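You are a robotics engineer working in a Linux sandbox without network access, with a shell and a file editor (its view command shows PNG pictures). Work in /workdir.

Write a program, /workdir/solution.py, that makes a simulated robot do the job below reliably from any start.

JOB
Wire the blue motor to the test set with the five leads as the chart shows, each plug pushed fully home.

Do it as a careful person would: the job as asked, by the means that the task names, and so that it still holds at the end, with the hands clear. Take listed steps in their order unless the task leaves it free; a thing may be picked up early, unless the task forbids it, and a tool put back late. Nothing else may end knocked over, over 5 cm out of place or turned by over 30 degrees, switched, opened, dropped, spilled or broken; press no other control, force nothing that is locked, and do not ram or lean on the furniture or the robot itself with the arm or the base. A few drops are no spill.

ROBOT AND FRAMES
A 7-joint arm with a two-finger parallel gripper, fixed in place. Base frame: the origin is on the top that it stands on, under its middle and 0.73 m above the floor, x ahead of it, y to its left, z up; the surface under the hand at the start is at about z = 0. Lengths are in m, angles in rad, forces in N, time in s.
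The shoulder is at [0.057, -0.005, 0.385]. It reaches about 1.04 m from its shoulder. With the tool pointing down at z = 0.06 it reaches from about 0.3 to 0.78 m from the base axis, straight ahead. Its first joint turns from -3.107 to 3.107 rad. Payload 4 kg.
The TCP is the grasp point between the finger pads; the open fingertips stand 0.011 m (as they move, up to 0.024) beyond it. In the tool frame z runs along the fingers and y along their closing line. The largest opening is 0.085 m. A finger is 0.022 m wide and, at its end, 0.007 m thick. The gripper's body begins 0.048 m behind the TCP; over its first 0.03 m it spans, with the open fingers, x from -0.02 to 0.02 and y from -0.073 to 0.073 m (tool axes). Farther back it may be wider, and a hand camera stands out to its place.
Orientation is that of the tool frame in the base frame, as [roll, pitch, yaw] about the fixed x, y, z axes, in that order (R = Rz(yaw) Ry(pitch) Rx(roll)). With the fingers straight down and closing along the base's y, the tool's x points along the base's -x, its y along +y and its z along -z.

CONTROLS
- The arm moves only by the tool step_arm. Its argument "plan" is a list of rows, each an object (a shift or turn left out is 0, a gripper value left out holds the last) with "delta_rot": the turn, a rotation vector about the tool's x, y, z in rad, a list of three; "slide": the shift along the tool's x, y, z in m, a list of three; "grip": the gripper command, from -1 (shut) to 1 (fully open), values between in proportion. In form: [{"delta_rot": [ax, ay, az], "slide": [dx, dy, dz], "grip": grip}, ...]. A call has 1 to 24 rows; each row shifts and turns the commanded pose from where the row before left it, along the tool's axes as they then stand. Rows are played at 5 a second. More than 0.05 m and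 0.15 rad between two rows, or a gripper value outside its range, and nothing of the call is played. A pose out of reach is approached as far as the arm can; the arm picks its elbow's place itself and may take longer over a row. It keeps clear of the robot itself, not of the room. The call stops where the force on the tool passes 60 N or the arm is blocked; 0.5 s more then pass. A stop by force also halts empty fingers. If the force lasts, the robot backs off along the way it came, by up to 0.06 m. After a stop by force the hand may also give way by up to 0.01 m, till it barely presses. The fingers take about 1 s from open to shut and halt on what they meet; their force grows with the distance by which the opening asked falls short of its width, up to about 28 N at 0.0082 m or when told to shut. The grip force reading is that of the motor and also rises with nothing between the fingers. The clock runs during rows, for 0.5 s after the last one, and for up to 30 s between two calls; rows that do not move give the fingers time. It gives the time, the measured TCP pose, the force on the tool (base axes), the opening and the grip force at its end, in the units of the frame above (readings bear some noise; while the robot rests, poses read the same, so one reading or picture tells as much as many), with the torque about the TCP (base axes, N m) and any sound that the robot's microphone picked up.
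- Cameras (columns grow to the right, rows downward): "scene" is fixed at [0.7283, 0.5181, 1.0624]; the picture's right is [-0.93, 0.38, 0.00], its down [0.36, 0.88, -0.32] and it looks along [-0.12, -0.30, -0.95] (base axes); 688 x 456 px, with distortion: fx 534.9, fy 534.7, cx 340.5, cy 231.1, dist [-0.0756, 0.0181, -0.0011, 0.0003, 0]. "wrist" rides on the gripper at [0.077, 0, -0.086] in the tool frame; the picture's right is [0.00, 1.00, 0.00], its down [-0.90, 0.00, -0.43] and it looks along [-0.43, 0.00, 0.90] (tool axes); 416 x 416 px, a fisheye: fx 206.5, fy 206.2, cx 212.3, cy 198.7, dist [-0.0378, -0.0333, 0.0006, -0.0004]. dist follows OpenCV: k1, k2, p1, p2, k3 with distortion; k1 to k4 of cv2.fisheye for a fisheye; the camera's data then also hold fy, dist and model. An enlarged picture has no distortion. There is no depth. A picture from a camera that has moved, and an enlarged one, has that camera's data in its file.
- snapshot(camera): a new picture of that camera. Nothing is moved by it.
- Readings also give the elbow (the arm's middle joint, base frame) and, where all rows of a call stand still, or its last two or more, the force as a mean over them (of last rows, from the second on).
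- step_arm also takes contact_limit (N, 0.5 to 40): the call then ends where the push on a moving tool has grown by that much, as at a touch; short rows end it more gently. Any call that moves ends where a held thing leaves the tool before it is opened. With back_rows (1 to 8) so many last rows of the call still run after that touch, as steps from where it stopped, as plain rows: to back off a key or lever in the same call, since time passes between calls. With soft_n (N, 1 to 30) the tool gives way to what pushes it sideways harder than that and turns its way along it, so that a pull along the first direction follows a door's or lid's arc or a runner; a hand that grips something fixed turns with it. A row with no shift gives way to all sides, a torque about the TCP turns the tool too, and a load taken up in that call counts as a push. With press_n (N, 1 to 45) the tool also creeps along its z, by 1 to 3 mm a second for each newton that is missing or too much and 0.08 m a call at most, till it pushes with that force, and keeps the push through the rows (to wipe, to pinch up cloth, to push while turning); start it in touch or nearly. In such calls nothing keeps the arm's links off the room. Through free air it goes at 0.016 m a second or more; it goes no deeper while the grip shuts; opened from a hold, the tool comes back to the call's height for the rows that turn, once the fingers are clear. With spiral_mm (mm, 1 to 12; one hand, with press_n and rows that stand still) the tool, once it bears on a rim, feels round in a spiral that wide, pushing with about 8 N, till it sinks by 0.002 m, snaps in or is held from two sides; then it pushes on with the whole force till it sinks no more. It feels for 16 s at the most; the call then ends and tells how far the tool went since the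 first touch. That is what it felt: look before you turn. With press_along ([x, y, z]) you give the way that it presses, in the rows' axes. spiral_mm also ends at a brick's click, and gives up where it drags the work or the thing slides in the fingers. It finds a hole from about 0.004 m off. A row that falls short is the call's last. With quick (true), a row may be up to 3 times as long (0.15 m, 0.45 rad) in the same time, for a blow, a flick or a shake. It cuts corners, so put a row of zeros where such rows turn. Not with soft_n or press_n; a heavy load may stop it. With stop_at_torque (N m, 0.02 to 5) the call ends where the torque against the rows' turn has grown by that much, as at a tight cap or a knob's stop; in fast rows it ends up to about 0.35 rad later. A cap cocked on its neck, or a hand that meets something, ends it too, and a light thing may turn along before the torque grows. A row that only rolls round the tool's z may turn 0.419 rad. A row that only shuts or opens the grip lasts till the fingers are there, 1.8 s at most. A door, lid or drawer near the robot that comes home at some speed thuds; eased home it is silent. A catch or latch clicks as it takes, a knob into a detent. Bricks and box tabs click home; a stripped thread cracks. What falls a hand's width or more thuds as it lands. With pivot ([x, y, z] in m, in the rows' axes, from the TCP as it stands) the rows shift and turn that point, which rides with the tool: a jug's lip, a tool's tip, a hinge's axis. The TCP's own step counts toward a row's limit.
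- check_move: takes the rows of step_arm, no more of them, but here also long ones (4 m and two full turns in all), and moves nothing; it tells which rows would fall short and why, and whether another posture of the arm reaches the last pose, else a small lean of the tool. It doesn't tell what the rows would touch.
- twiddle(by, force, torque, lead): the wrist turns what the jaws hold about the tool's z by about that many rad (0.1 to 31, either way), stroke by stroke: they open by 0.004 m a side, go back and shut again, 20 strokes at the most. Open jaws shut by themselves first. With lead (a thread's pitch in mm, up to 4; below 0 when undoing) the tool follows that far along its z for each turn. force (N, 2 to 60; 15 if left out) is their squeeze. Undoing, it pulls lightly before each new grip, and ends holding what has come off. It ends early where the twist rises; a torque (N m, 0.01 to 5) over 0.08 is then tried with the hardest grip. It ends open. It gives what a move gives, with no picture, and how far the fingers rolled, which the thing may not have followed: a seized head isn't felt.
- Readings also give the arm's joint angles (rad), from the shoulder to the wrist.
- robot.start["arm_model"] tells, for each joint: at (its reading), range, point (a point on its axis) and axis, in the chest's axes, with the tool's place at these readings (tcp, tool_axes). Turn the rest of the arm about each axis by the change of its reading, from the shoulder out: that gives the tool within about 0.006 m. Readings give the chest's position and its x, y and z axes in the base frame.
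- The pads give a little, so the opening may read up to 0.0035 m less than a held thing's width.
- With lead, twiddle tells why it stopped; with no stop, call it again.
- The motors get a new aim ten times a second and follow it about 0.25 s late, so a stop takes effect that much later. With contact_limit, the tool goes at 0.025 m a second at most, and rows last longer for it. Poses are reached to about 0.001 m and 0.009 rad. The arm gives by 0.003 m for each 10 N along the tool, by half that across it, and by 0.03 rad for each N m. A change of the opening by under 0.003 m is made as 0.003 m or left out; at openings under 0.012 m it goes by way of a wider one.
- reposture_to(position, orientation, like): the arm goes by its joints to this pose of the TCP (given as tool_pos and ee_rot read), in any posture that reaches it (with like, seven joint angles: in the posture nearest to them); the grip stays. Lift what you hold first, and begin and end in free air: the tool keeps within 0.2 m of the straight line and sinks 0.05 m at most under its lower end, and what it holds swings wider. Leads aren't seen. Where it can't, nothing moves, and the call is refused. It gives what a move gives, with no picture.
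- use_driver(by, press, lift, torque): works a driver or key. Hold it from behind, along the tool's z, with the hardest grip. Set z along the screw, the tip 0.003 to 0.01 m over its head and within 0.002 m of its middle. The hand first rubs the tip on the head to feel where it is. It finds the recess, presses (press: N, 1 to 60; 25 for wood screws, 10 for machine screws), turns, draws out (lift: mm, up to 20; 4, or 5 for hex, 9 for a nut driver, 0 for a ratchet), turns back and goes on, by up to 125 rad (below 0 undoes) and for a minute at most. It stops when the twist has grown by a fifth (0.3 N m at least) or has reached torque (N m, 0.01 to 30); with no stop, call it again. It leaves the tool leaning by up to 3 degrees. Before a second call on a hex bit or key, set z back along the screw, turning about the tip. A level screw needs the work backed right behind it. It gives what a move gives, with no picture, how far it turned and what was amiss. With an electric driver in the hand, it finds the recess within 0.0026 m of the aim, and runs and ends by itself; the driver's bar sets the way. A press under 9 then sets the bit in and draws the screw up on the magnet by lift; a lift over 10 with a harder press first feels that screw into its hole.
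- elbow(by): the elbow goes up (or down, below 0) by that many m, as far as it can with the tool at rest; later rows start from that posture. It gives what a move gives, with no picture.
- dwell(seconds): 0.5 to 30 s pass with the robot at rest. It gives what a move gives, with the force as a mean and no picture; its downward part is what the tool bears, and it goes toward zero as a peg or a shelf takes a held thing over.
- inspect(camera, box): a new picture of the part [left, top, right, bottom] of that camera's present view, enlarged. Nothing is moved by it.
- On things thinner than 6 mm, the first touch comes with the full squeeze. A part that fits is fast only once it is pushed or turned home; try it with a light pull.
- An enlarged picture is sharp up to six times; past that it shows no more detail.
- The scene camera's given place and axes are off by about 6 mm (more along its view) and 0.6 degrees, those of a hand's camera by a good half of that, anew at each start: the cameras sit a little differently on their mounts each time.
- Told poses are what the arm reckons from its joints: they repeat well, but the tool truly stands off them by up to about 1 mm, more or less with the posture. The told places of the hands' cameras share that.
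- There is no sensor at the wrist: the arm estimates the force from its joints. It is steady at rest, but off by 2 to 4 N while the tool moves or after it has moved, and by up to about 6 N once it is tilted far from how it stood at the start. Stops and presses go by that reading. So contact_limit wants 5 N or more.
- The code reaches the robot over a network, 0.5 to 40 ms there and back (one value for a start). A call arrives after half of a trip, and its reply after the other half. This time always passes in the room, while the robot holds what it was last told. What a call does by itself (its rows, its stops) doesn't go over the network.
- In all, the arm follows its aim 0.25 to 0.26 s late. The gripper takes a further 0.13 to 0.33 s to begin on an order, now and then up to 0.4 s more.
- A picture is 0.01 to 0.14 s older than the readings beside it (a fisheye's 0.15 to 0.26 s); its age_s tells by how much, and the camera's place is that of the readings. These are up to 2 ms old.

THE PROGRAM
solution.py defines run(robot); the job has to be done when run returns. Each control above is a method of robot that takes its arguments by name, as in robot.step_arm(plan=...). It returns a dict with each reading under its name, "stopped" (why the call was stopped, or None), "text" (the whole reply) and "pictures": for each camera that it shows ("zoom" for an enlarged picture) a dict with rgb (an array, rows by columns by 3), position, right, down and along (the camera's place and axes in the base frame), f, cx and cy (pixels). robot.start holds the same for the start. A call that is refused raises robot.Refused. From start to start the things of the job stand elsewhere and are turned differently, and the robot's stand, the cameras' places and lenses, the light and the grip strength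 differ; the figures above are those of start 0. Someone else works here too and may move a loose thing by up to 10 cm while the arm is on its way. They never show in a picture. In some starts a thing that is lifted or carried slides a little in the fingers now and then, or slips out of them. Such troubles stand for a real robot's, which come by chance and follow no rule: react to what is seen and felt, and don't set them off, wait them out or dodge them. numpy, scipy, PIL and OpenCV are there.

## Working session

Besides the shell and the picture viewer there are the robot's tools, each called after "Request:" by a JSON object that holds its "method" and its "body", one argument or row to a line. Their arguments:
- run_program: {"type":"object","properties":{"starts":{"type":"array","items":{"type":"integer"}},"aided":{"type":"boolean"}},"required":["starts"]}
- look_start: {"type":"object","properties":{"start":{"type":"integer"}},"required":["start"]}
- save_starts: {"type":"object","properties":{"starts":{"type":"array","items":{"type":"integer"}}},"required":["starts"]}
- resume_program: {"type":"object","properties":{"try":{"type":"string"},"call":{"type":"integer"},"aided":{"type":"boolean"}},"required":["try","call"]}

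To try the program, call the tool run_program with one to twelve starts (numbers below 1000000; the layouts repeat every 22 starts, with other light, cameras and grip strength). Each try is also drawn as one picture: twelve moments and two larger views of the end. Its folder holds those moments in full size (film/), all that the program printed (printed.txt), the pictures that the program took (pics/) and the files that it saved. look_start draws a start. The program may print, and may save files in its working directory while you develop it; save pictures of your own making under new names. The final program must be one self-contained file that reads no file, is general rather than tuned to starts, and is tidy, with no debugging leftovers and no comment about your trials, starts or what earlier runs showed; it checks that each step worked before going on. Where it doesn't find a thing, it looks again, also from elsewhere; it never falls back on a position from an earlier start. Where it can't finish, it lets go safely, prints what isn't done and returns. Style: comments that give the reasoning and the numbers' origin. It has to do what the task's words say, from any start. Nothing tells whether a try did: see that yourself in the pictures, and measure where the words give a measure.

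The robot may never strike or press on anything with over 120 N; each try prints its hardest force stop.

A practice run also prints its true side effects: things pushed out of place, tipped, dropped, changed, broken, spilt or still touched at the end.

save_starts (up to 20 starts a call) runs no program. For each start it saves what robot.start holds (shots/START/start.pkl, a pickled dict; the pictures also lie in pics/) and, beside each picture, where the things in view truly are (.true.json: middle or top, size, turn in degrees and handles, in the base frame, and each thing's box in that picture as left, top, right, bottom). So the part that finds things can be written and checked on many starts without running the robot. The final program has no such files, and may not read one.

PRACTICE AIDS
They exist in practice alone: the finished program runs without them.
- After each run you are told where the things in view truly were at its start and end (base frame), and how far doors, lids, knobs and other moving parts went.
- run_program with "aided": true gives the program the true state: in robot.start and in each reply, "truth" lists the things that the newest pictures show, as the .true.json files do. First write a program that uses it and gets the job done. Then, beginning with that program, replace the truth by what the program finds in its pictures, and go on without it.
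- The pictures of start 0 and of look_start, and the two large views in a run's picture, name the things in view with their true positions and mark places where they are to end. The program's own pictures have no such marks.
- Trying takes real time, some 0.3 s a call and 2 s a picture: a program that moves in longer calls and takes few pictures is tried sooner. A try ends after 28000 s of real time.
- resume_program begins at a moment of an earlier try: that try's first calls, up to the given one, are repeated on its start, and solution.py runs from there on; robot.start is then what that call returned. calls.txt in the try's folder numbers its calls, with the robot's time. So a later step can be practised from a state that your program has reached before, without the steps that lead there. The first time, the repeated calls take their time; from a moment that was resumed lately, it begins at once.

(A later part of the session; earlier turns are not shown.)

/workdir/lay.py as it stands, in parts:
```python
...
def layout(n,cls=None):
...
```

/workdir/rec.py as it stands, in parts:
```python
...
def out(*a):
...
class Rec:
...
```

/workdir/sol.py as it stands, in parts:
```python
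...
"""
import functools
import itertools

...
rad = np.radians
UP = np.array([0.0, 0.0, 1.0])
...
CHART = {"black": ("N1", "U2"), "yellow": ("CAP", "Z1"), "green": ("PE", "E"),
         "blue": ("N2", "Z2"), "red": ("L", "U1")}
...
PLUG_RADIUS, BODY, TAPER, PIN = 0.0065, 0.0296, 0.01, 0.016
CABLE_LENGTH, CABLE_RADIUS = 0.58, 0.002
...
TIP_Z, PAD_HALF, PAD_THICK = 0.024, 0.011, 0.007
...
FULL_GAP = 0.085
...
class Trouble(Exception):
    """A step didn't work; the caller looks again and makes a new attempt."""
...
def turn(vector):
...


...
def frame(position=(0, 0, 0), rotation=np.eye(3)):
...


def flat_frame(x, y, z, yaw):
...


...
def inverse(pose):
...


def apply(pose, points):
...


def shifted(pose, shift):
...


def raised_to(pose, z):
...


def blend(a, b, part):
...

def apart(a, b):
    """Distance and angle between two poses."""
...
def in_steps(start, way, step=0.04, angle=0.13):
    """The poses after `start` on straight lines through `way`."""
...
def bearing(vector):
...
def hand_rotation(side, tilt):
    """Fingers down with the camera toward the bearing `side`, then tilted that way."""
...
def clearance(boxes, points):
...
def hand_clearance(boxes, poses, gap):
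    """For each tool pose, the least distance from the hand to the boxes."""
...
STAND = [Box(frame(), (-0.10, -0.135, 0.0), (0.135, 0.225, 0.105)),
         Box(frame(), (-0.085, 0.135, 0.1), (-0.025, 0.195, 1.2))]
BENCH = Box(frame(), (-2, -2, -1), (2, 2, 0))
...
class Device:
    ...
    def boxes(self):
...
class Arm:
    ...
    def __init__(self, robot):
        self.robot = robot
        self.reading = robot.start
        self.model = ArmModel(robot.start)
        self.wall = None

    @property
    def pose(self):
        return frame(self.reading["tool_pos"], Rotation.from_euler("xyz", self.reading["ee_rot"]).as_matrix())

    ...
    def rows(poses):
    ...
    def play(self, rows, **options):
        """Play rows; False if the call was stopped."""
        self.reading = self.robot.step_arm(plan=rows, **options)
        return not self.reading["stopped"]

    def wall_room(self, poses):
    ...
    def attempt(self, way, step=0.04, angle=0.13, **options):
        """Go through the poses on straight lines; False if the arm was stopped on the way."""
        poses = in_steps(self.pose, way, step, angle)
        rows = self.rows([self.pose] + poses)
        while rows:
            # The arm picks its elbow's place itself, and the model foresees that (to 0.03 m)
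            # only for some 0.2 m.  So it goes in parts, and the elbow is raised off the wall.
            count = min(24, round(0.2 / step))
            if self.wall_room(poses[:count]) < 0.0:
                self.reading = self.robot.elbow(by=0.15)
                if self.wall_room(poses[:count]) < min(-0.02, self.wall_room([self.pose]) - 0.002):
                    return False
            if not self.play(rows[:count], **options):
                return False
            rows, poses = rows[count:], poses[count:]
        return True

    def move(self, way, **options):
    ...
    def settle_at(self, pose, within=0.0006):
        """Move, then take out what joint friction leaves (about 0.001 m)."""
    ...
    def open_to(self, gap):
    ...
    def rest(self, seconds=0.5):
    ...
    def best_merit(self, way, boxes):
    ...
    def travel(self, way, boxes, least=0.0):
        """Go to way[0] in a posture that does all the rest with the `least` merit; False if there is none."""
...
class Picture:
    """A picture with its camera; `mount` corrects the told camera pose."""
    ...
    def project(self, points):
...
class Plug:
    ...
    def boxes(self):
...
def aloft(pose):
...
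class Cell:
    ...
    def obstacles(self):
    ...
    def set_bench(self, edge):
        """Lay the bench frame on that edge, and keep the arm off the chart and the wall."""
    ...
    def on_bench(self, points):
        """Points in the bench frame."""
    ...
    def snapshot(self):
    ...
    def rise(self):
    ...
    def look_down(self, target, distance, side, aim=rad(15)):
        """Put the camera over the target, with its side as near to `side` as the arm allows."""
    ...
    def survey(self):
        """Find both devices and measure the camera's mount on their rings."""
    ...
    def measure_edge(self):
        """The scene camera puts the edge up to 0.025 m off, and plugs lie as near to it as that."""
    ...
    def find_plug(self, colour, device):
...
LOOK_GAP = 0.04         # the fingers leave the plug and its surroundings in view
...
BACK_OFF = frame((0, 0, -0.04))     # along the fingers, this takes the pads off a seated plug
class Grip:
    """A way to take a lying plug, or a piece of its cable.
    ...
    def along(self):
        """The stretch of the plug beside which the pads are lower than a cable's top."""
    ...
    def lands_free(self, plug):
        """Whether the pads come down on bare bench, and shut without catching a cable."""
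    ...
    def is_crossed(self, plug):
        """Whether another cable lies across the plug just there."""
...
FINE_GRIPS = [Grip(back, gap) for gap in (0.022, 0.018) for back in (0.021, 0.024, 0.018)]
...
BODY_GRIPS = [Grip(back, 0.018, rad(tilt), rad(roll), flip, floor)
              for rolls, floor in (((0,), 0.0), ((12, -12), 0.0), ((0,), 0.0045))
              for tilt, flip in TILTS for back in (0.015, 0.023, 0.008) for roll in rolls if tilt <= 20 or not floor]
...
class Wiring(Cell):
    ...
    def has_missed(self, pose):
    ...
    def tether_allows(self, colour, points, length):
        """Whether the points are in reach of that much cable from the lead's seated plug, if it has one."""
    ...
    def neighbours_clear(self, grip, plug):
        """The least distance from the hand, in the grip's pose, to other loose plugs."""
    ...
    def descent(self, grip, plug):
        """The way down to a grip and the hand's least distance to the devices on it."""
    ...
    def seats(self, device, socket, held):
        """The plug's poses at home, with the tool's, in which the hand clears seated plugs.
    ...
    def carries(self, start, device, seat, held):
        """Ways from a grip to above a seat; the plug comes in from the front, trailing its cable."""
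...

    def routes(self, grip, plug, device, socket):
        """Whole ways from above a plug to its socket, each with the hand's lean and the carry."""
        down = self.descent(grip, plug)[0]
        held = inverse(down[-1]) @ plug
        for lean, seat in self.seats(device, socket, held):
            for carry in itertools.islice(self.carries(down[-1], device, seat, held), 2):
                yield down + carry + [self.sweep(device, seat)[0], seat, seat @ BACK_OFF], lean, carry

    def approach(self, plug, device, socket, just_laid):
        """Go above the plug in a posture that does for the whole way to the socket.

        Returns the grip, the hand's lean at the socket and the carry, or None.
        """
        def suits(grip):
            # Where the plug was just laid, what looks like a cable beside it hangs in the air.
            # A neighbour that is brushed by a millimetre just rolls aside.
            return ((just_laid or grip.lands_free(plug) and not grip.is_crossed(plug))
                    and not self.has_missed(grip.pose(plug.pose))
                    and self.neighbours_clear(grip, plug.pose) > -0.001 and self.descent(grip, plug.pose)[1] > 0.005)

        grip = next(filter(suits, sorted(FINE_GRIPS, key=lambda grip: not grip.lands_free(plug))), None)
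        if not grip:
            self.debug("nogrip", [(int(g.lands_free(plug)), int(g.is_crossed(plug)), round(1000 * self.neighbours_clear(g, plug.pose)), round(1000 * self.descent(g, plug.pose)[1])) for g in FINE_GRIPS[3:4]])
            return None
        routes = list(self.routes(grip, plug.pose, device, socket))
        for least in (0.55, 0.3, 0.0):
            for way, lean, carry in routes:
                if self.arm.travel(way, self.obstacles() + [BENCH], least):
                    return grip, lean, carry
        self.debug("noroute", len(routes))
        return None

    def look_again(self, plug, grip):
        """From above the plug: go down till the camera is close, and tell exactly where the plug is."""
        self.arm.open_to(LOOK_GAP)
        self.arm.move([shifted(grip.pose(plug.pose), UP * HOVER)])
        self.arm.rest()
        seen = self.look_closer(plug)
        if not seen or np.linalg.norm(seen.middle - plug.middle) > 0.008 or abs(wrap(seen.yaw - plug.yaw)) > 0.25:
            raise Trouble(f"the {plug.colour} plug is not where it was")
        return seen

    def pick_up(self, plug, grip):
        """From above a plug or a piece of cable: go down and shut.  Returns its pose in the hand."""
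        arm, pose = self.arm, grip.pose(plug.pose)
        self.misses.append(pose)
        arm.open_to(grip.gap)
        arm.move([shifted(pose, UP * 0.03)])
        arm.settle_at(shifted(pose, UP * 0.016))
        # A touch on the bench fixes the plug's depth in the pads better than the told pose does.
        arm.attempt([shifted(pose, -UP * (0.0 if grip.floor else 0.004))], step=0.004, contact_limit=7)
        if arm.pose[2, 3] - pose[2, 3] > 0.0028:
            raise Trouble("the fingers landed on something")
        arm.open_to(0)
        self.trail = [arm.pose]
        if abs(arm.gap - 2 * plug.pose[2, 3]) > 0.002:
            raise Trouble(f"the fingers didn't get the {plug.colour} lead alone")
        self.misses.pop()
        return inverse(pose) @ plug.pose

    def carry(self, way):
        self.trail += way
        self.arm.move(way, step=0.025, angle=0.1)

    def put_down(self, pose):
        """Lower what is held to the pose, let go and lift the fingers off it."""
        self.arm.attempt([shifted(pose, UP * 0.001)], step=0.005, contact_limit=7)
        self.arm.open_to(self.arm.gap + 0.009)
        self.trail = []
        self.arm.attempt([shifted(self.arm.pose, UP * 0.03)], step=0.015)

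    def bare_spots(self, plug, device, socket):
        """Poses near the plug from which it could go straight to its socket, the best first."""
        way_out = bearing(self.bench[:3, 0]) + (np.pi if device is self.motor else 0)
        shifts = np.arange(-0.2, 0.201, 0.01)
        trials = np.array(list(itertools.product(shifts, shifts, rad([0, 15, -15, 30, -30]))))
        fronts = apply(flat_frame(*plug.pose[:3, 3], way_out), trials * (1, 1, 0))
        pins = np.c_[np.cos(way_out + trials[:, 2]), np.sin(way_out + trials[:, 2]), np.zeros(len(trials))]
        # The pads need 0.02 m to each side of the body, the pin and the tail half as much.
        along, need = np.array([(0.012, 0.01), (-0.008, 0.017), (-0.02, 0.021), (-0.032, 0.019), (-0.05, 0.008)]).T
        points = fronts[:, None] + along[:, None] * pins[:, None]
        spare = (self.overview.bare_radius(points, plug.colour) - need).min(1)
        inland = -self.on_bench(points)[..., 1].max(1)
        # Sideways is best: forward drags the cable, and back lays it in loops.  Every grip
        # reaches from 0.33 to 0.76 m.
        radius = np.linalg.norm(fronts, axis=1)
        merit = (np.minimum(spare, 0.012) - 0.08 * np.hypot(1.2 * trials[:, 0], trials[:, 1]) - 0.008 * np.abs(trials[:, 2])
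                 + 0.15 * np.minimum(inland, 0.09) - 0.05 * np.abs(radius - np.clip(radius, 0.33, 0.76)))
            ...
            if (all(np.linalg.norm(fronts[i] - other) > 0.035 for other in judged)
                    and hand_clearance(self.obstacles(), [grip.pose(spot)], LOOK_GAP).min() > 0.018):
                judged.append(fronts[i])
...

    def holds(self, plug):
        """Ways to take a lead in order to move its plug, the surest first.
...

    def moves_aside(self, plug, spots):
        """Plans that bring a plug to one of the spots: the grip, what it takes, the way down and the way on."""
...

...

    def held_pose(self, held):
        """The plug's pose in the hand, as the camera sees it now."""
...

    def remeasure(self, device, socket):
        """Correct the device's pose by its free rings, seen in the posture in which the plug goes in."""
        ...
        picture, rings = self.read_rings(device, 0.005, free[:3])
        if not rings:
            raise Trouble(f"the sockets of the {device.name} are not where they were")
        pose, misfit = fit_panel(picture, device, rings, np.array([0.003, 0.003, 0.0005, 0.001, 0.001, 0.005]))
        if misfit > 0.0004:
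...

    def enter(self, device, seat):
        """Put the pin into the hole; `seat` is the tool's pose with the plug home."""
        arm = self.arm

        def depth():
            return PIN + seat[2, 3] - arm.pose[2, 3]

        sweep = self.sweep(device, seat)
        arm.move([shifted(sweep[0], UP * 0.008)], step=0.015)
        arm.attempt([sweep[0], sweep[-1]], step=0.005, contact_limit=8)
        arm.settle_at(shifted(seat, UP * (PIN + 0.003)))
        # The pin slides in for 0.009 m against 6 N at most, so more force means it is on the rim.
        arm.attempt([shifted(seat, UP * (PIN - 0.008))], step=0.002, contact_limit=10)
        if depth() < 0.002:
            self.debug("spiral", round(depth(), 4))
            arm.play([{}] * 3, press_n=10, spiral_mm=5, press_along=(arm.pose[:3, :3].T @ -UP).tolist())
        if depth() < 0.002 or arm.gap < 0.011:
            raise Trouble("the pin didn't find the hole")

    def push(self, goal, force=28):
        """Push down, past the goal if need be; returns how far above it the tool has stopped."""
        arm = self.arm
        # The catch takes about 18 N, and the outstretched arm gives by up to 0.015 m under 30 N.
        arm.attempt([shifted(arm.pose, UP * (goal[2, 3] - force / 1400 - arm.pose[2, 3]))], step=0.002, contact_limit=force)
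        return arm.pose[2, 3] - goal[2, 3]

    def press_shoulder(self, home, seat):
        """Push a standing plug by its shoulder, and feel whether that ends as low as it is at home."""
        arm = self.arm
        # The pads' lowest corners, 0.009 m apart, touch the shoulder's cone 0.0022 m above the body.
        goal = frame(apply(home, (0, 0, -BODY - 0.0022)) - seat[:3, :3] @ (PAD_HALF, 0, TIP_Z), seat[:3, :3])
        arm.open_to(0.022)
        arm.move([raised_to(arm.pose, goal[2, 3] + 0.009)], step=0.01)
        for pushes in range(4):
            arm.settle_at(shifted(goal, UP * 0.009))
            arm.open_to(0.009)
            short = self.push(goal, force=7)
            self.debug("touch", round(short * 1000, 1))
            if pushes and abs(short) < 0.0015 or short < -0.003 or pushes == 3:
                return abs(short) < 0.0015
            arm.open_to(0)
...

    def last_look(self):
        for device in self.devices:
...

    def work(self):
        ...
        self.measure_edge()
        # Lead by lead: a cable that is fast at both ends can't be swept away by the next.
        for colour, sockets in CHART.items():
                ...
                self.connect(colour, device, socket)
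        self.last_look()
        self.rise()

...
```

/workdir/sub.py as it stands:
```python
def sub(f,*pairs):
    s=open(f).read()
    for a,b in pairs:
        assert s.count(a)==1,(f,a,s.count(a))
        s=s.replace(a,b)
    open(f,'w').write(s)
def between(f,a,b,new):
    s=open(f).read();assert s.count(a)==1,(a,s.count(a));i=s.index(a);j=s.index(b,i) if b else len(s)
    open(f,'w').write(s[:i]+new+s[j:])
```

```bash
cd /workdir && python - <<'EOF'
from sub import *
sub('src/a_base.py',
("        self.wall = None\n\n    @property\n    def pose","        self.wall = None\n        self.sounds = \"\"        # all that was heard since someone cleared it\n\n    @property\n    def pose"),
("""        self.reading = self.robot.step_arm(plan=rows, **options)
""","""        self.reading = self.robot.step_arm(plan=rows, **options)
        self.sounds += "".join(line for line in self.reading["text"].splitlines() if line.startswith("heard"))
"""),
("""                self.reading = self.robot.elbow(by=0.15)
""","""                with contextlib.suppress(self.robot.Refused):
                    self.reading = self.robot.elbow(by=0.15)
"""),
("import functools\n","import contextlib\nimport functools\n"))
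f='src/e_job.py'
between(f,"    def routes(self","    def look_again(self",'''    def routes(self, grip, plug, device, socket):
        """Whole ways from a grip to the socket, each with the hand's lean there and the carry."""
        start = grip.pose(plug)
        held = inverse(start) @ plug
        for lean, seat in self.seats(device, socket, held):
            for carry in itertools.islice(self.carries(start, device, seat, held), 2):
                yield [start] + carry + [self.sweep(device, seat)[0], seat, seat @ BACK_OFF], lean, carry

    def approach(self, lead_in, routes):
        """Go to the start of `lead_in` in a posture that does for it and one of the routes; returns that, or None."""
        for least in (0.55, 0.3, 0.0):
            for route in routes:
                if self.arm.travel(lead_in + route[0], self.obstacles() + [BENCH], least):
                    return route
        return None

    def take(self, plug, device, socket):
        """Take a plug where it lies, if it can go straight to its socket from there.

        Returns its pose in the hand, the hand's lean at the socket and the carry, or None.
        """
        def suits(grip):
            # A neighbour that is brushed by a millimetre just rolls aside.
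            return (grip.lands_free(plug) and not grip.is_crossed(plug) and not self.has_missed(grip.pose(plug.pose))
                    and self.neighbours_clear(grip, plug.pose) > -0.001 and self.descent(grip, plug.pose)[1] > 0.005)

        grip = next(filter(suits, FINE_GRIPS), None)
        route = grip and self.approach(self.descent(grip, plug.pose)[0], list(self.routes(grip, plug.pose, device, socket)))
        if not route:
            self.debug("noroute" if grip else "nogrip", [(int(g.lands_free(plug)), int(g.is_crossed(plug)), round(1000 * self.neighbours_clear(g, plug.pose)), round(1000 * self.descent(g, plug.pose)[1])) for g in FINE_GRIPS[3:4]])
            return None
        return self.pick_up(self.look_again(plug, grip).pose, grip), *route[1:]

''')
between(f,"    def pick_up(self","    def carry(self",'''    def shut_on(self, piece, grip):
        """From just above a plug or a piece of cable: go down and shut.  Returns its pose in the hand."""
        arm, pose = self.arm, grip.pose(piece)
        # A touch on the bench fixes the plug's depth in the pads better than the told pose does.
        arm.attempt([shifted(pose, -UP * (0.0 if grip.floor else 0.004))], step=0.004, contact_limit=7)
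        if arm.pose[2, 3] - pose[2, 3] > 0.0028:
            raise Trouble("the fingers landed on something")
        arm.open_to(0)
        self.trail = [arm.pose]
        if abs(arm.gap - 2 * piece[2, 3]) > 0.002:
            raise Trouble("the fingers didn't get the lead alone")
        return inverse(pose) @ piece

    def pick_up(self, piece, grip):
        arm, pose = self.arm, grip.pose(piece)
        self.misses.append(pose)
        arm.open_to(grip.gap)
        arm.move([shifted(pose, UP * 0.03)])
        arm.settle_at(shifted(pose, UP * 0.016))
        held = self.shut_on(piece, grip)
        self.misses.pop()
        return held

''')
between(f,"    def put_down(self","    def bare_spots(self",'''    def lower(self, pose):
        self.arm.attempt([shifted(pose, UP * 0.001)], step=0.005, contact_limit=7)

    def let_go(self):
        self.arm.open_to(min(self.arm.gap + 0.009, FULL_GAP))
        self.trail = []
        self.arm.attempt([shifted(self.arm.pose, UP * 0.03)], step=0.015)

''')
sub(f,("rad([0, 15, -15, 30, -30]))))","rad([0, 15, -15, 30, -30]))))"),
("[grip.pose(spot)], LOOK_GAP).min() > 0.018):","[grip.pose(spot)], grip.gap).min() > 0.015):"))
between(f,"    def moves_aside(self","    def held_pose(self",'''    def way_aside(self, grip, piece, back, spot):
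        """The way on which a hold brings its plug to the spot, or None."""
        start, end = grip.pose(piece.pose), grip.pose(spot @ frame((piece.pose[2, 3] - spot[2, 3], 0, -back)))
        if back:
            # Hanging by its cable the plug touches down pin first, and is laid as the hand goes back.
            over = shifted(end, UP * (back + PIN) + spot[:3, 2] * (back + PIN))
            way = [shifted(start, UP * 0.02), raised_to(blend(start, over, 0.5), over[2, 3] + 0.015),
                   shifted(over, UP * 0.01), shifted(end, UP * 0.015), end]
            ways = [way] if self.tether_allows(piece.colour, over[:3, 3], CABLE_LENGTH + 0.06 - back) else []
        else:
            # The last bit goes pin first, which lays the cable straight behind the plug.
            before = shifted(end, UP * 0.025 - spot[:3, 2] * 0.02)
            ways = [[shifted(start, UP * 0.025), before, shifted(end, UP * 0.01), end],
                    [aloft(start), aloft(before), before, shifted(end, UP * 0.01), end]]
        return next((way for way in ways
                     if hand_clearance(self.obstacles(), in_steps(way[0], way, step=0.02), grip.gap).min() > 0.004), None)

    @staticmethod
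    def pivot(grip, spot):
        """Poses from a grip on the plug at the spot to the first fine grip, with the pads just off the bench."""
        stages = np.linspace(*[(each.back, each.gap, each.tilt, each.roll) for each in (grip, FINE_GRIPS[0])], 4)
        return [shifted(Grip(*stage).pose(spot), UP * 0.002) for stage in stages[1:]]

    def regrip(self, grip, spot):
        """Change to a fine grip.  The pads stay round the plug, or its cable would swing it back."""
        fine = FINE_GRIPS[0]
        for _ in range(3):
            self.arm.open_to(0.017)
            self.arm.move(self.pivot(grip, spot))
            meant = self.shut_on(spot, fine)
            slip = (inverse(meant) @ self.held_pose(meant))[2, 3]
            self.debug("slip", round(slip * 1000, 1))
            if abs(slip) < 0.0025:
                return meant
            grip, spot = fine, spot @ frame(UP * slip)
        raise Trouble("the cable keeps drawing the plug out of the pads")

    def take_aside(self, plug, device, socket):
        """Move a plug to a bare spot.  Returns as take() does; None if the plug had to be let go there."""
        spots = list(itertools.islice(self.bare_spots(plug, device, socket), 4))
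        for (grip, piece, back), spot in ((hold, spot) for hold in self.holds(plug) for spot in spots):
            down, way = self.descent(grip, piece.pose)[0], self.way_aside(grip, piece, back, spot)
            if not way:
                continue
            route = None if back or grip.flip else self.approach(
                down + way + self.pivot(grip, spot), list(self.routes(FINE_GRIPS[0], spot, device, socket))[:3])
            if route or self.arm.travel(down + way, self.obstacles() + [BENCH]):
                self.debug("rough", vars(grip), self.on_bench([plug.pose[:3, 3], piece.pose[:3, 3], spot[:3, 3]])[:, :2].round(2).tolist())
                self.pick_up((piece if back else self.look_again(plug, grip)).pose, grip)
                self.carry(way[:-1])
                self.lower(way[-1])
                if route:
                    self.trail = [way[-1]]
                    return self.regrip(grip, spot), *route[1:]
                self.let_go()
                return None
        raise Trouble(f"there is no way to get at the {plug.colour} plug")

    def rakes(self, plug):
        """Ways on which the shut fingers come down behind a plug, or else on it, and draw it into the open."""
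        body = apply(plug.pose, (0, 0, -0.02)) * (1, 1, 0)
        towards = bearing(self.bench[:3, 1]) + rad(np.arange(0, 360, 20))
        outs = np.c_[np.cos(towards), np.sin(towards), np.zeros(len(towards))]
        gain = clearance(self.obstacles(), body + 0.035 * outs) - clearance(self.obstacles(), body)
        for behind, i, lean, camera in itertools.product((0.011, -0.003), np.argsort(-gain)[:5], rad([0, 20]), (-1, 1)):
            # The hand shows its narrow side to what is in the way, and may lean away from it.
            rotation = hand_rotation(bearing(camera * outs[i]), -camera * lean)
            start = frame(body - behind * outs[i] - rotation @ (camera * PAD_HALF, 0, TIP_Z), rotation)
            way = [aloft(start), shifted(start, UP * 0.02), start, shifted(start, outs[i] * 0.04)]
            if gain[i] > 0.015 and hand_clearance(self.obstacles(), in_steps(way[0], way, step=0.015), 0.0).min() > 0.003:
                yield way

    def rake(self, plug):
        """Draw out a plug that lies too near to something for any grip; False if it doesn't, or can't be."""
        if any(self.descent(grip, plug.pose)[1] > 0.004 for grip in BODY_GRIPS if not grip.floor):
            return False
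        arm = self.arm
        for way in self.rakes(plug):
            if not self.has_missed(way[2]) and arm.travel(way, self.obstacles() + [BENCH]):
                self.misses.append(way[2])
                arm.open_to(0)
                arm.move(way[1:2])
                arm.settle_at(way[1])
                arm.attempt([shifted(way[2], -UP * 0.003)], step=0.004, contact_limit=7)
                height = arm.pose[2, 3] - way[2][2, 3]
                self.debug("rake", round(height, 4), self.on_bench(plug.middle)[:2].round(2).tolist())
                # It clears the bench by 0.001 m, or bears on the plug by as much.
                lift = UP * (height + (0.001 if height < 0.003 else -0.001))
                arm.attempt([shifted(pose, lift) for pose in way[2:]], step=0.005, contact_limit=15)
                return True
        return False

''')
sub(f,("""        if not rings:
            raise Trouble(f"the sockets of the {device.name} are not where they were")
""","""        if not rings:       # a cable may hide the last one; the pin will tell
            self.debug("norings")
            return
"""))
between(f,"    def enter(self","    def last_look(self",'''    def enter(self, device, seat):
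        """Put the pin into the hole, and tell whether it went in; `seat` is the tool's pose with the plug home."""
        arm = self.arm

        def depth():
            return PIN + seat[2, 3] - arm.pose[2, 3]

        sweep = self.sweep(device, seat)
        if not arm.attempt([shifted(sweep[0], UP * 0.004)], step=0.005, contact_limit=15):
            return False
        arm.attempt([sweep[0], sweep[-1]], step=0.005, contact_limit=8)
        arm.settle_at(shifted(seat, UP * (PIN + 0.003)))
        # The pin slides in for 0.009 m against 6 N at most, so more force means it is on the rim.
        arm.attempt([shifted(seat, UP * (PIN - 0.008))], step=0.002, contact_limit=10)
        if depth() < 0.002:
            self.debug("spiral", round(depth(), 4))
            arm.play([{}] * 3, press_n=10, spiral_mm=4, press_along=(arm.pose[:3, :3].T @ -UP).tolist())
        return depth() > 0.002

    def push_home(self):
        """Push the entered plug till its catch snaps, and tell whether it did."""
        arm, start = self.arm, self.arm.pose
        # The catch takes about 18 N, and the outstretched arm gives by up to 0.015 m under 30 N.
        arm.attempt([shifted(start, -UP * 0.032)], step=0.002, contact_limit=28)
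        self.debug("push", "snap" in arm.sounds, round((arm.pose[2, 3] - start[2, 3]) * 1000, 1))
        # In giving, the arm also presses sideways, which can wedge the pin.  Small circles free it.
        for radius, force in ((0.001, 25), (0.0018, 28), (0.0012, 33)):
            if "snap" in arm.sounds or arm.pose[2, 3] < start[2, 3] - 0.014:
                break
            circle = [shifted(arm.pose, radius * np.array([np.cos(part), np.sin(part), 0])) for part in rad(np.arange(0, 360, 45))]
            arm.play(arm.rows([arm.pose] + circle + [arm.pose]), press_n=force, press_along=(start[:3, :3].T @ -UP).tolist())
            self.debug("circle", "snap" in arm.sounds, round((arm.pose[2, 3] - start[2, 3]) * 1000, 1), arm.force.tolist())
        return "snap" in arm.sounds

    def draw_out(self, seat):
        """Draw the pin straight out; never so hard that the device comes along."""
        arm = self.arm
        arm.attempt([shifted(arm.pose, UP * 0.002)], step=0.002)
        drawn = arm.attempt([raised_to(arm.pose, seat[2, 3] + PIN + 0.01)], step=0.003, contact_limit=18)
        if not drawn or arm.gap < 0.011:
            self.let_go()
            raise Trouble("the plug is stuck short of home")

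    def wire(self, colour, device, socket, meant, lean, carry):
        """Take the plug in the hand to its socket and push it home; `meant` is its pose in the hand."""
        arm = self.arm
        self.carry(carry)
        for _ in range(3):
            arm.rest()
            self.remeasure(device, socket)
            held = self.held_pose(meant)
            self.debug("over", meant, held)
            seat = device.socket(socket) @ frame(rotation=hand_rotation(lean, 0)) @ inverse(held)
            # 0.005 m of depth stand for a swing of 15 degrees, more than the hole can right.
            if abs((inverse(meant) @ held)[0, 3]) > 0.005 or hand_clearance(device.boxes(), [seat], 0.013).min() < 0:
                raise Trouble("the plug has slid in the fingers")
            arm.sounds = ""
            if self.enter(device, seat) and self.push_home():
                arm.open_to(0.022)
                self.trail, device.wired[socket] = [], colour
                arm.attempt([arm.pose @ BACK_OFF], step=0.02)
                return
            self.draw_out(seat)
            arm.move([raised_to(arm.pose, carry[-1][2, 3]), carry[-1]], step=0.02)
        raise Trouble("the plug doesn't go home")

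    def recover(self):
        """Take a lead that is still held back to where it lay, and free the hand."""
        arm = self.arm
        if self.trail and arm.gap > 0.002:
            nearest = int(np.argmin([apart(arm.pose, pose)[0] for pose in self.trail]))
            if nearest == 0 or arm.attempt(self.trail[nearest:0:-1], step=0.005, angle=0.03, contact_limit=18):
                self.lower(self.trail[0])
            self.let_go()
        self.trail = []
        self.rise()

    def connect(self, colour, device, socket, attempts):
        """Get a plug of that colour into the socket, if it takes no more than so many attempts."""
        for _ in range(attempts):
            if socket in device.wired:
                return
            self.debug("=====", colour, device.name)
            try:
                plug = self.find_plug(colour, device)
                taken = self.take(plug, device, socket)
                if not taken and not self.rake(plug):
                    taken = self.take_aside(plug, device, socket)
                if taken:
                    self.wire(colour, device, socket, *taken)
            except Trouble as trouble:
                self.debug("TROUBLE", trouble)
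                self.recover()

''')
between(f,"        # Lead by lead","        self.last_look()",'''        # Lead by lead: a cable that is fast at both ends can't be swept away by the next.  The
        # test set comes first, as its lower panel takes up too little cable to drag the other plug.
        for colour, sockets in CHART.items():
            for attempts in (4, 3):
                for device, socket in zip((self.test_set, self.motor), sockets):
                    self.connect(colour, device, socket, attempts)
''')
EOF
cat > exp.py <<'EOF'
from sol import *
from rec import *
np.set_printoptions(precision=4,suppress=True,linewidth=200)
class W(Wiring):
    def debug(s,tag,*a):
        a=list(a)
        if len(a)>1 and getattr(a[-1],'shape',0)==(4,4):
            if tag=='over': d=(inverse(a[-2])@a[-1])[:3,3]
            else: d=a[-1][:3,3]-a[-2][:3,3]
            a[-2:]=[np.round(d*1000,1)]
        if a and isinstance(a[0],dict): a[0]=[round(float(v),3) for v in a[0].values()]
        out('DBG',tag,*a)
        if tag=='=====' and s.robot.n>1050: raise Cut()
class Cut(Exception): pass
def run(robot):
    rb=Rec(robot);c=W(rb);rb.job=c
    n=int(os.getcwd().split('start')[-1])
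    try:
        if n%22 in(7,10,13,15):
            import trap;trap.go(c,n)
        else: c.work()
    except Cut: pass
    finally: out('DBG ===== END',len(c.motor.wired)+len(c.test_set.wired),'t',rb.last['time_s'],'real',round(time.time()-rb.t0))
EOF
cat > trap.py <<'EOF'
from sol import *
from rec import out
def shot(c,dev,half=.2):
    p=Picture(c.robot.start['pictures']['scene'],np.eye(4))
    px=p.project(apply(dev.pose,[(x,y,z) for x in(-half,half) for y in(-.14,.14) for z in(-dev.height,0)]))
    lo=np.maximum(px.min(0),0);hi=np.minimum(px.max(0),(687,455))
    c.robot.inspect(camera='scene',box=np.r_[lo,hi].astype(int).tolist())
def about(pose,point,vec):
    return pose@frame(point)@frame(rotation=turn(vec))@frame(-np.array(point))@inverse(pose)
def shaft_ways(c,roll,swing,pitch=rad(14)):
    M=c.motor.pose
    R=turn(M[:3,0]*roll)@hand_rotation(bearing(-M[:3,0]),0)
    g=frame(apply(M,(-.099,0,-.0785))-R@(0,0,.006),R)
    foot=(.052,0,-.138);heel=(.105,0,-.133)
    def at(p,s):
        A=about(M,foot,(0,min(p,rad(5.4)),0));M1=A@M
        B=about(M1,heel,(0,max(0,p-rad(5.4)),0));H=apply(M1,heel)
        return about(frame(),H,UP*s)@B@A@g
    up=[at(p,0) for p in np.linspace(0,pitch,8)[1:]]
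    sw=[at(pitch,s) for s in np.linspace(0,swing,7)[1:]]
    dn=[at(p,swing) for p in np.linspace(pitch,0,8)[1:]]
    P=apply(about(frame(),apply(M,heel),UP*swing)@M,(.034,0,0))
    back=[about(frame(),P,-UP*s)@dn[-1] for s in np.linspace(0,swing,7)[1:]]
    return g,up,sw,dn,back
def lift(c,roll,swing):
    arm=c.arm;g,up,sw,dn,back=shaft_ways(c,roll,swing)
    shot(c,c.motor)
    way=[aloft(g),g]+up+sw+dn+back
    ok=arm.travel(way,STAND+c.backdrop+[BENCH]);out('DBG travel',ok)
    if not ok: return
    arm.open_to(.03);arm.move([shifted(g,UP*.04)]);arm.rest();c.snapshot()
    arm.attempt([g],step=.005,contact_limit=10);arm.settle_at(g);arm.open_to(0);arm.rest()
    for name,w in(('up',up),('swing',sw),('down',dn),('back',back)):
        for p in w:
            ok=arm.attempt([p],step=.004,angle=.03)
            out('DBG',name,ok,np.round((arm.pose[:3,3]-p[:3,3])*1000,1),arm.force,arm.reading['wrist_torque'],arm.gap)
            if not ok or arm.gap<.008: break
        shot(c,c.motor)
        if not ok or arm.gap<.008: break
    c.let_go();c.rise()
    c.look_down(c.motor.pose[:3,3]+c.bench[:3,1]*.07,.35,bearing(c.bench[:3,1]));c.snapshot();shot(c,c.motor)
def peel(c):
    arm=c.arm;shot(c,c.test_set,.3)
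    plug=c.find_plug('black',c.motor)
    for grip,piece,back in c.holds(plug):
        down=c.descent(grip,piece.pose)[0]
        R=turn(UP*rad(-60))@down[-1][:3,:3]
        T=c.test_set.pose
        way=[shifted(down[-1],UP*.04),frame(apply(T,(-.2,.2,.06)),R),frame(apply(T,(-.08,.24,.1)),R),frame(apply(T,(.05,.27,.14)),R),frame(apply(T,(.1,.3,.26)),R),frame(apply(T,(.12,.3,.36)),R)]
        if arm.travel(down+way,c.obstacles()+[BENCH]): break
    c.pick_up((piece if back else c.look_again(plug,grip)).pose,grip)
    for p in in_steps(arm.pose,way,step=.025):
        ok=arm.attempt([p],step=.005,contact_limit=22)
        out('DBG peel',ok,apply(inverse(T),arm.pose[:3,3]).round(3),arm.force,arm.gap)
        if arm.force[2]<-6 or not ok: shot(c,c.test_set,.3)
        if not ok or np.linalg.norm(arm.force)>24: break
    shot(c,c.test_set,.3)
    c.trail=[down[-1]]+way;c.recover();shot(c,c.test_set,.3)
def go(c,n):
    c.survey();c.measure_edge()
    if n%22==13: peel(c)
    else: lift(c,{7:0,10:0,15:rad(-25)}[n%22],rad(45))
EOF
./build.sh; cat > t.py <<'EOF'
from lay import *
import trap
for n in (7,10,15):
    c,T=layout(n);c.set_bench(flat_frame(*c.test_set.pose[:2,3],0,0)@frame((0,.3,0)))
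    for roll in (0,-25,25,-45,45):
      for sw in (35,45):
        g,up,s,dn,back=trap.shaft_ways(c,rad(roll),rad(sw));way=[aloft(g),g]+up+s+dn+back
        print(n,roll,sw,round(c.arm.best_merit(way,STAND+c.backdrop+[BENCH]),2),hand_clearance(STAND+[BENCH]+c.backdrop,way,.03).min().round(3),hand_clearance(c.motor.boxes()[:4],[g],.03).round(3),g[:3,3],s[-1][:3,3],g[:3,2])
EOF
python t.py
```

```text
7 0 35 -inf 0.011 [-0.002] [0.162  0.2646 0.0655] [0.2133 0.1581 0.108 ] [ 0.  0. -1.]
7 0 45 -inf 0.011 [-0.002] [0.162  0.2646 0.0655] [0.2332 0.1331 0.108 ] [ 0.  0. -1.]
7 -25 35 0.3 -0.003 [-0.002] [0.1621 0.2671 0.0649] [0.2118 0.1601 0.1075] [-0.0111 -0.4225 -0.9063]
7 -25 45 -inf 0.002 [-0.002] [0.1621 0.2671 0.0649] [0.2314 0.1348 0.1075] [-0.0111 -0.4225 -0.9063]
7 25 35 -inf 0.004 [-0.002] [0.162  0.2621 0.0649] [0.2146 0.1559 0.1075] [ 0.0111  0.4225 -0.9063]
7 25 45 -inf -0.007 [-0.002] [0.162  0.2621 0.0649] [0.2349 0.1311 0.1075] [ 0.0111  0.4225 -0.9063]
7 -45 35 0.99 -0.009 [-0.002] [0.1621 0.2688 0.0637] [0.2106 0.1614 0.1063] [-0.0185 -0.7069 -0.7071]
7 -45 45 0.57 -0.007 [-0.002] [0.1621 0.2688 0.0637] [0.23   0.1359 0.1063] [-0.0185 -0.7069 -0.7071]
7 45 35 -inf -0.005 [-0.002] [0.1619 0.2604 0.0637] [0.2153 0.1543 0.1063] [ 0.0185  0.7069 -0.7071]
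7 45 45 -inf -0.034 [-0.002] [0.1619 0.2604 0.0637] [0.2358 0.1297 0.1063] [ 0.0185  0.7069 -0.7071]
10 0 35 0.25 0.026 [-0.002] [0.275  0.1868 0.0655] [0.3372 0.0862 0.108 ] [ 0.  0. -1.]
10 0 45 0.29 0.001 [-0.002] [0.275  0.1868 0.0655] [0.3596 0.0634 0.108 ] [ 0.  0. -1.]
10 -25 35 -inf 0.034 [-0.002] [0.2748 0.1893 0.0649] [0.3355 0.0881 0.1075] [ 0.0332 -0.4213 -0.9063]
10 -25 45 -inf 0.002 [-0.002] [0.2748 0.1893 0.0649] [0.3575 0.065  0.1075] [ 0.0332 -0.4213 -0.9063]
10 25 35 -inf -0.003 [-0.002] [0.2752 0.1842 0.0649] [0.3387 0.0842 0.1075] [-0.0332  0.4213 -0.9063]
10 25 45 -inf -0.019 [-0.002] [0.2752 0.1842 0.0649] [0.3614 0.0617 0.1075] [-0.0332  0.4213 -0.9063]
10 -45 35 0.5 0.031 [-0.002] [0.2747 0.191  0.0637] [0.3341 0.0892 0.1063] [ 0.0555 -0.7049 -0.7071]
10 -45 45 -inf 0.005 [-0.002] [0.2747 0.191  0.0637] [0.3561 0.0658 0.1063] [ 0.0555 -0.7049 -0.7071]
10 45 35 -inf -0.025 [-0.002] [0.2753 0.1825 0.0637] [0.3395 0.0827 0.1063] [-0.0555  0.7049 -0.7071]
10 45 45 -inf -0.049 [-0.002] [0.2753 0.1825 0.0637] [0.3625 0.0603 0.1063] [-0.0555  0.7049 -0.7071]
15 0 35 -inf 0.023 [-0.002] [0.285  0.1364 0.0655] [0.3418 0.0327 0.108 ] [ 0.  0. -1.]
15 0 45 0.17 -0.007 [-0.002] [0.285  0.1364 0.0655] [0.363  0.0088 0.108 ] [ 0.  0. -1.]
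15 -25 35 -inf 0.034 [-0.002] [0.285  0.1389 0.0649] [0.3402 0.0347 0.1075] [ 0.0111 -0.4225 -0.9063]
15 -25 45 -inf 0.003 [-0.002] [0.285  0.1389 0.0649] [0.3611 0.0104 0.1075] [ 0.0111 -0.4225 -0.9063]
15 25 35 -inf -0.004 [-0.002] [0.2851 0.1339 0.0649] [0.3432 0.0306 0.1075] [-0.0111  0.4225 -0.9063]
15 25 45 -inf -0.028 [-0.002] [0.2851 0.1339 0.0649] [0.3648 0.0069 0.1075] [-0.0111  0.4225 -0.9063]
15 -45 35 0.22 0.031 [-0.002] [0.2849 0.1406 0.0637] [0.339  0.0359 0.1063] [ 0.0185 -0.7069 -0.7071]
15 -45 45 -inf 0.005 [-0.002] [0.2849 0.1406 0.0637] [0.3597 0.0114 0.1063] [ 0.0185 -0.7069 -0.7071]
15 45 35 -inf -0.028 [-0.002] [0.2851 0.1322 0.0637] [0.344  0.0291 0.1063] [-0.0185  0.7069 -0.7071]
15 45 45 -inf -0.049 [-0.002] [0.2851 0.1322 0.0637] [0.3658 0.0056 0.1063] [-0.0185  0.7069 -0.7071]
```

```bash
cd /workdir; ls; wc -l src/*.py; cat build.sh; cat solution.py; cat exp.py; cat trap.py
```

```text
__pycache__
build.sh
dbg.sh
dev.py
exp.py
hand.py
jumps.py
lay.py
lib.py
mont.py
ortho.py
ov.py
pics
plan_test.py
rec.py
rp.py
runs
shots
show.py
sol.py
solution.py
src
start0
sub.py
summ.py
t.py
tops.py
trap.py
v
  452 src/a_base.py
  214 src/b_see.py
  222 src/c_plugs.py
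  211 src/d_job.py
  480 src/e_job.py
 1579 total
#!/bin/bash
cd /workdir; cat src/[a-z]_*.py > sol.py
import sys
sys.path.insert(0,'/workdir')
from exp import run
from sol import *
from rec import *
np.set_printoptions(precision=4,suppress=True,linewidth=200)
class W(Wiring):
    def debug(s,tag,*a):
        a=list(a)
        if len(a)>1 and getattr(a[-1],'shape',0)==(4,4):
            if tag=='over': d=(inverse(a[-2])@a[-1])[:3,3]
            else: d=a[-1][:3,3]-a[-2][:3,3]
            a[-2:]=[np.round(d*1000,1)]
        if a and isinstance(a[0],dict): a[0]=[round(float(v),3) for v in a[0].values()]
        out('DBG',tag,*a)
        if tag=='=====' and s.robot.n>1050: raise Cut()
class Cut(Exception): pass
def run(robot):
    rb=Rec(robot);c=W(rb);rb.job=c
    n=int(os.getcwd().split('start')[-1])
    try:
        if n%22 in(7,10,13,15):
            import trap;trap.go(c,n)
        else: c.work()
    except Cut: pass
    finally: out('DBG ===== END',len(c.motor.wired)+len(c.test_set.wired),'t',rb.last['time_s'],'real',round(time.time()-rb.t0))
from sol import *
from rec import out
def shot(c,dev,half=.2):
    p=Picture(c.robot.start['pictures']['scene'],np.eye(4))
    px=p.project(apply(dev.pose,[(x,y,z) for x in(-half,half) for y in(-.14,.14) for z in(-dev.height,0)]))
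    lo=np.maximum(px.min(0),0);hi=np.minimum(px.max(0),(687,455))
    c.robot.inspect(camera='scene',box=np.r_[lo,hi].astype(int).tolist())
def about(pose,point,vec):
    return pose@frame(point)@frame(rotation=turn(vec))@frame(-np.array(point))@inverse(pose)
def shaft_ways(c,roll,swing,pitch=rad(14)):
    M=c.motor.pose
    R=turn(M[:3,0]*roll)@hand_rotation(bearing(-M[:3,0]),0)
    g=frame(apply(M,(-.099,0,-.0785))-R@(0,0,.006),R)
    foot=(.052,0,-.138);heel=(.105,0,-.133)
    def at(p,s):
        A=about(M,foot,(0,min(p,rad(5.4)),0));M1=A@M
        B=about(M1,heel,(0,max(0,p-rad(5.4)),0));H=apply(M1,heel)
        return about(frame(),H,UP*s)@B@A@g
    up=[at(p,0) for p in np.linspace(0,pitch,8)[1:]]
    sw=[at(pitch,s) for s in np.linspace(0,swing,7)[1:]]
    dn=[at(p,swing) for p in np.linspace(pitch,0,8)[1:]]
    P=apply(about(frame(),apply(M,heel),UP*swing)@M,(.034,0,0))
    back=[about(frame(),P,-UP*s)@dn[-1] for s in np.linspace(0,swing,7)[1:]]
    return g,up,sw,dn,back
def lift(c,roll,swing):
    arm=c.arm;g,up,sw,dn,back=shaft_ways(c,roll,swing)
    shot(c,c.motor)
    way=[aloft(g),g]+up+sw+dn+back
    ok=arm.travel(way,STAND+c.backdrop+[BENCH]);out('DBG travel',ok)
    if not ok: return
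    arm.open_to(.03);arm.move([shifted(g,UP*.04)]);arm.rest();c.snapshot()
    arm.attempt([g],step=.005,contact_limit=10);arm.settle_at(g);arm.open_to(0);arm.rest()
    for name,w in(('up',up),('swing',sw),('down',dn),('back',back)):
        for p in w:
            ok=arm.attempt([p],step=.004,angle=.03)
            out('DBG',name,ok,np.round((arm.pose[:3,3]-p[:3,3])*1000,1),arm.force,arm.reading['wrist_torque'],arm.gap)
            if not ok or arm.gap<.008: break
        shot(c,c.motor)
        if not ok or arm.gap<.008: break
    c.let_go();c.rise()
    c.look_down(c.motor.pose[:3,3]+c.bench[:3,1]*.07,.35,bearing(c.bench[:3,1]));c.snapshot();shot(c,c.motor)
def peel(c):
    arm=c.arm;shot(c,c.test_set,.3)
    plug=c.find_plug('black',c.motor)
    for grip,piece,back in c.holds(plug):
        down=c.descent(grip,piece.pose)[0]
        R=turn(UP*rad(-60))@down[-1][:3,:3]
        T=c.test_set.pose
        way=[shifted(down[-1],UP*.04),frame(apply(T,(-.2,.2,.06)),R),frame(apply(T,(-.08,.24,.1)),R),frame(apply(T,(.05,.27,.14)),R),frame(apply(T,(.1,.3,.26)),R),frame(apply(T,(.12,.3,.36)),R)]
        if arm.travel(down+way,c.obstacles()+[BENCH]): break
    c.pick_up((piece if back else c.look_again(plug,grip)).pose,grip)
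    for p in in_steps(arm.pose,way,step=.025):
        ok=arm.attempt([p],step=.005,contact_limit=22)
        out('DBG peel',ok,apply(inverse(T),arm.pose[:3,3]).round(3),arm.force,arm.gap)
        if arm.force[2]<-6 or not ok: shot(c,c.test_set,.3)
        if not ok or np.linalg.norm(arm.force)>24: break
    shot(c,c.test_set,.3)
    c.trail=[down[-1]]+way;c.recover();shot(c,c.test_set,.3)
def go(c,n):
    c.survey();c.measure_edge()
    if n%22==13: peel(c)
    else: lift(c,{7:0,10:0,15:rad(-25)}[n%22],rad(45))
```

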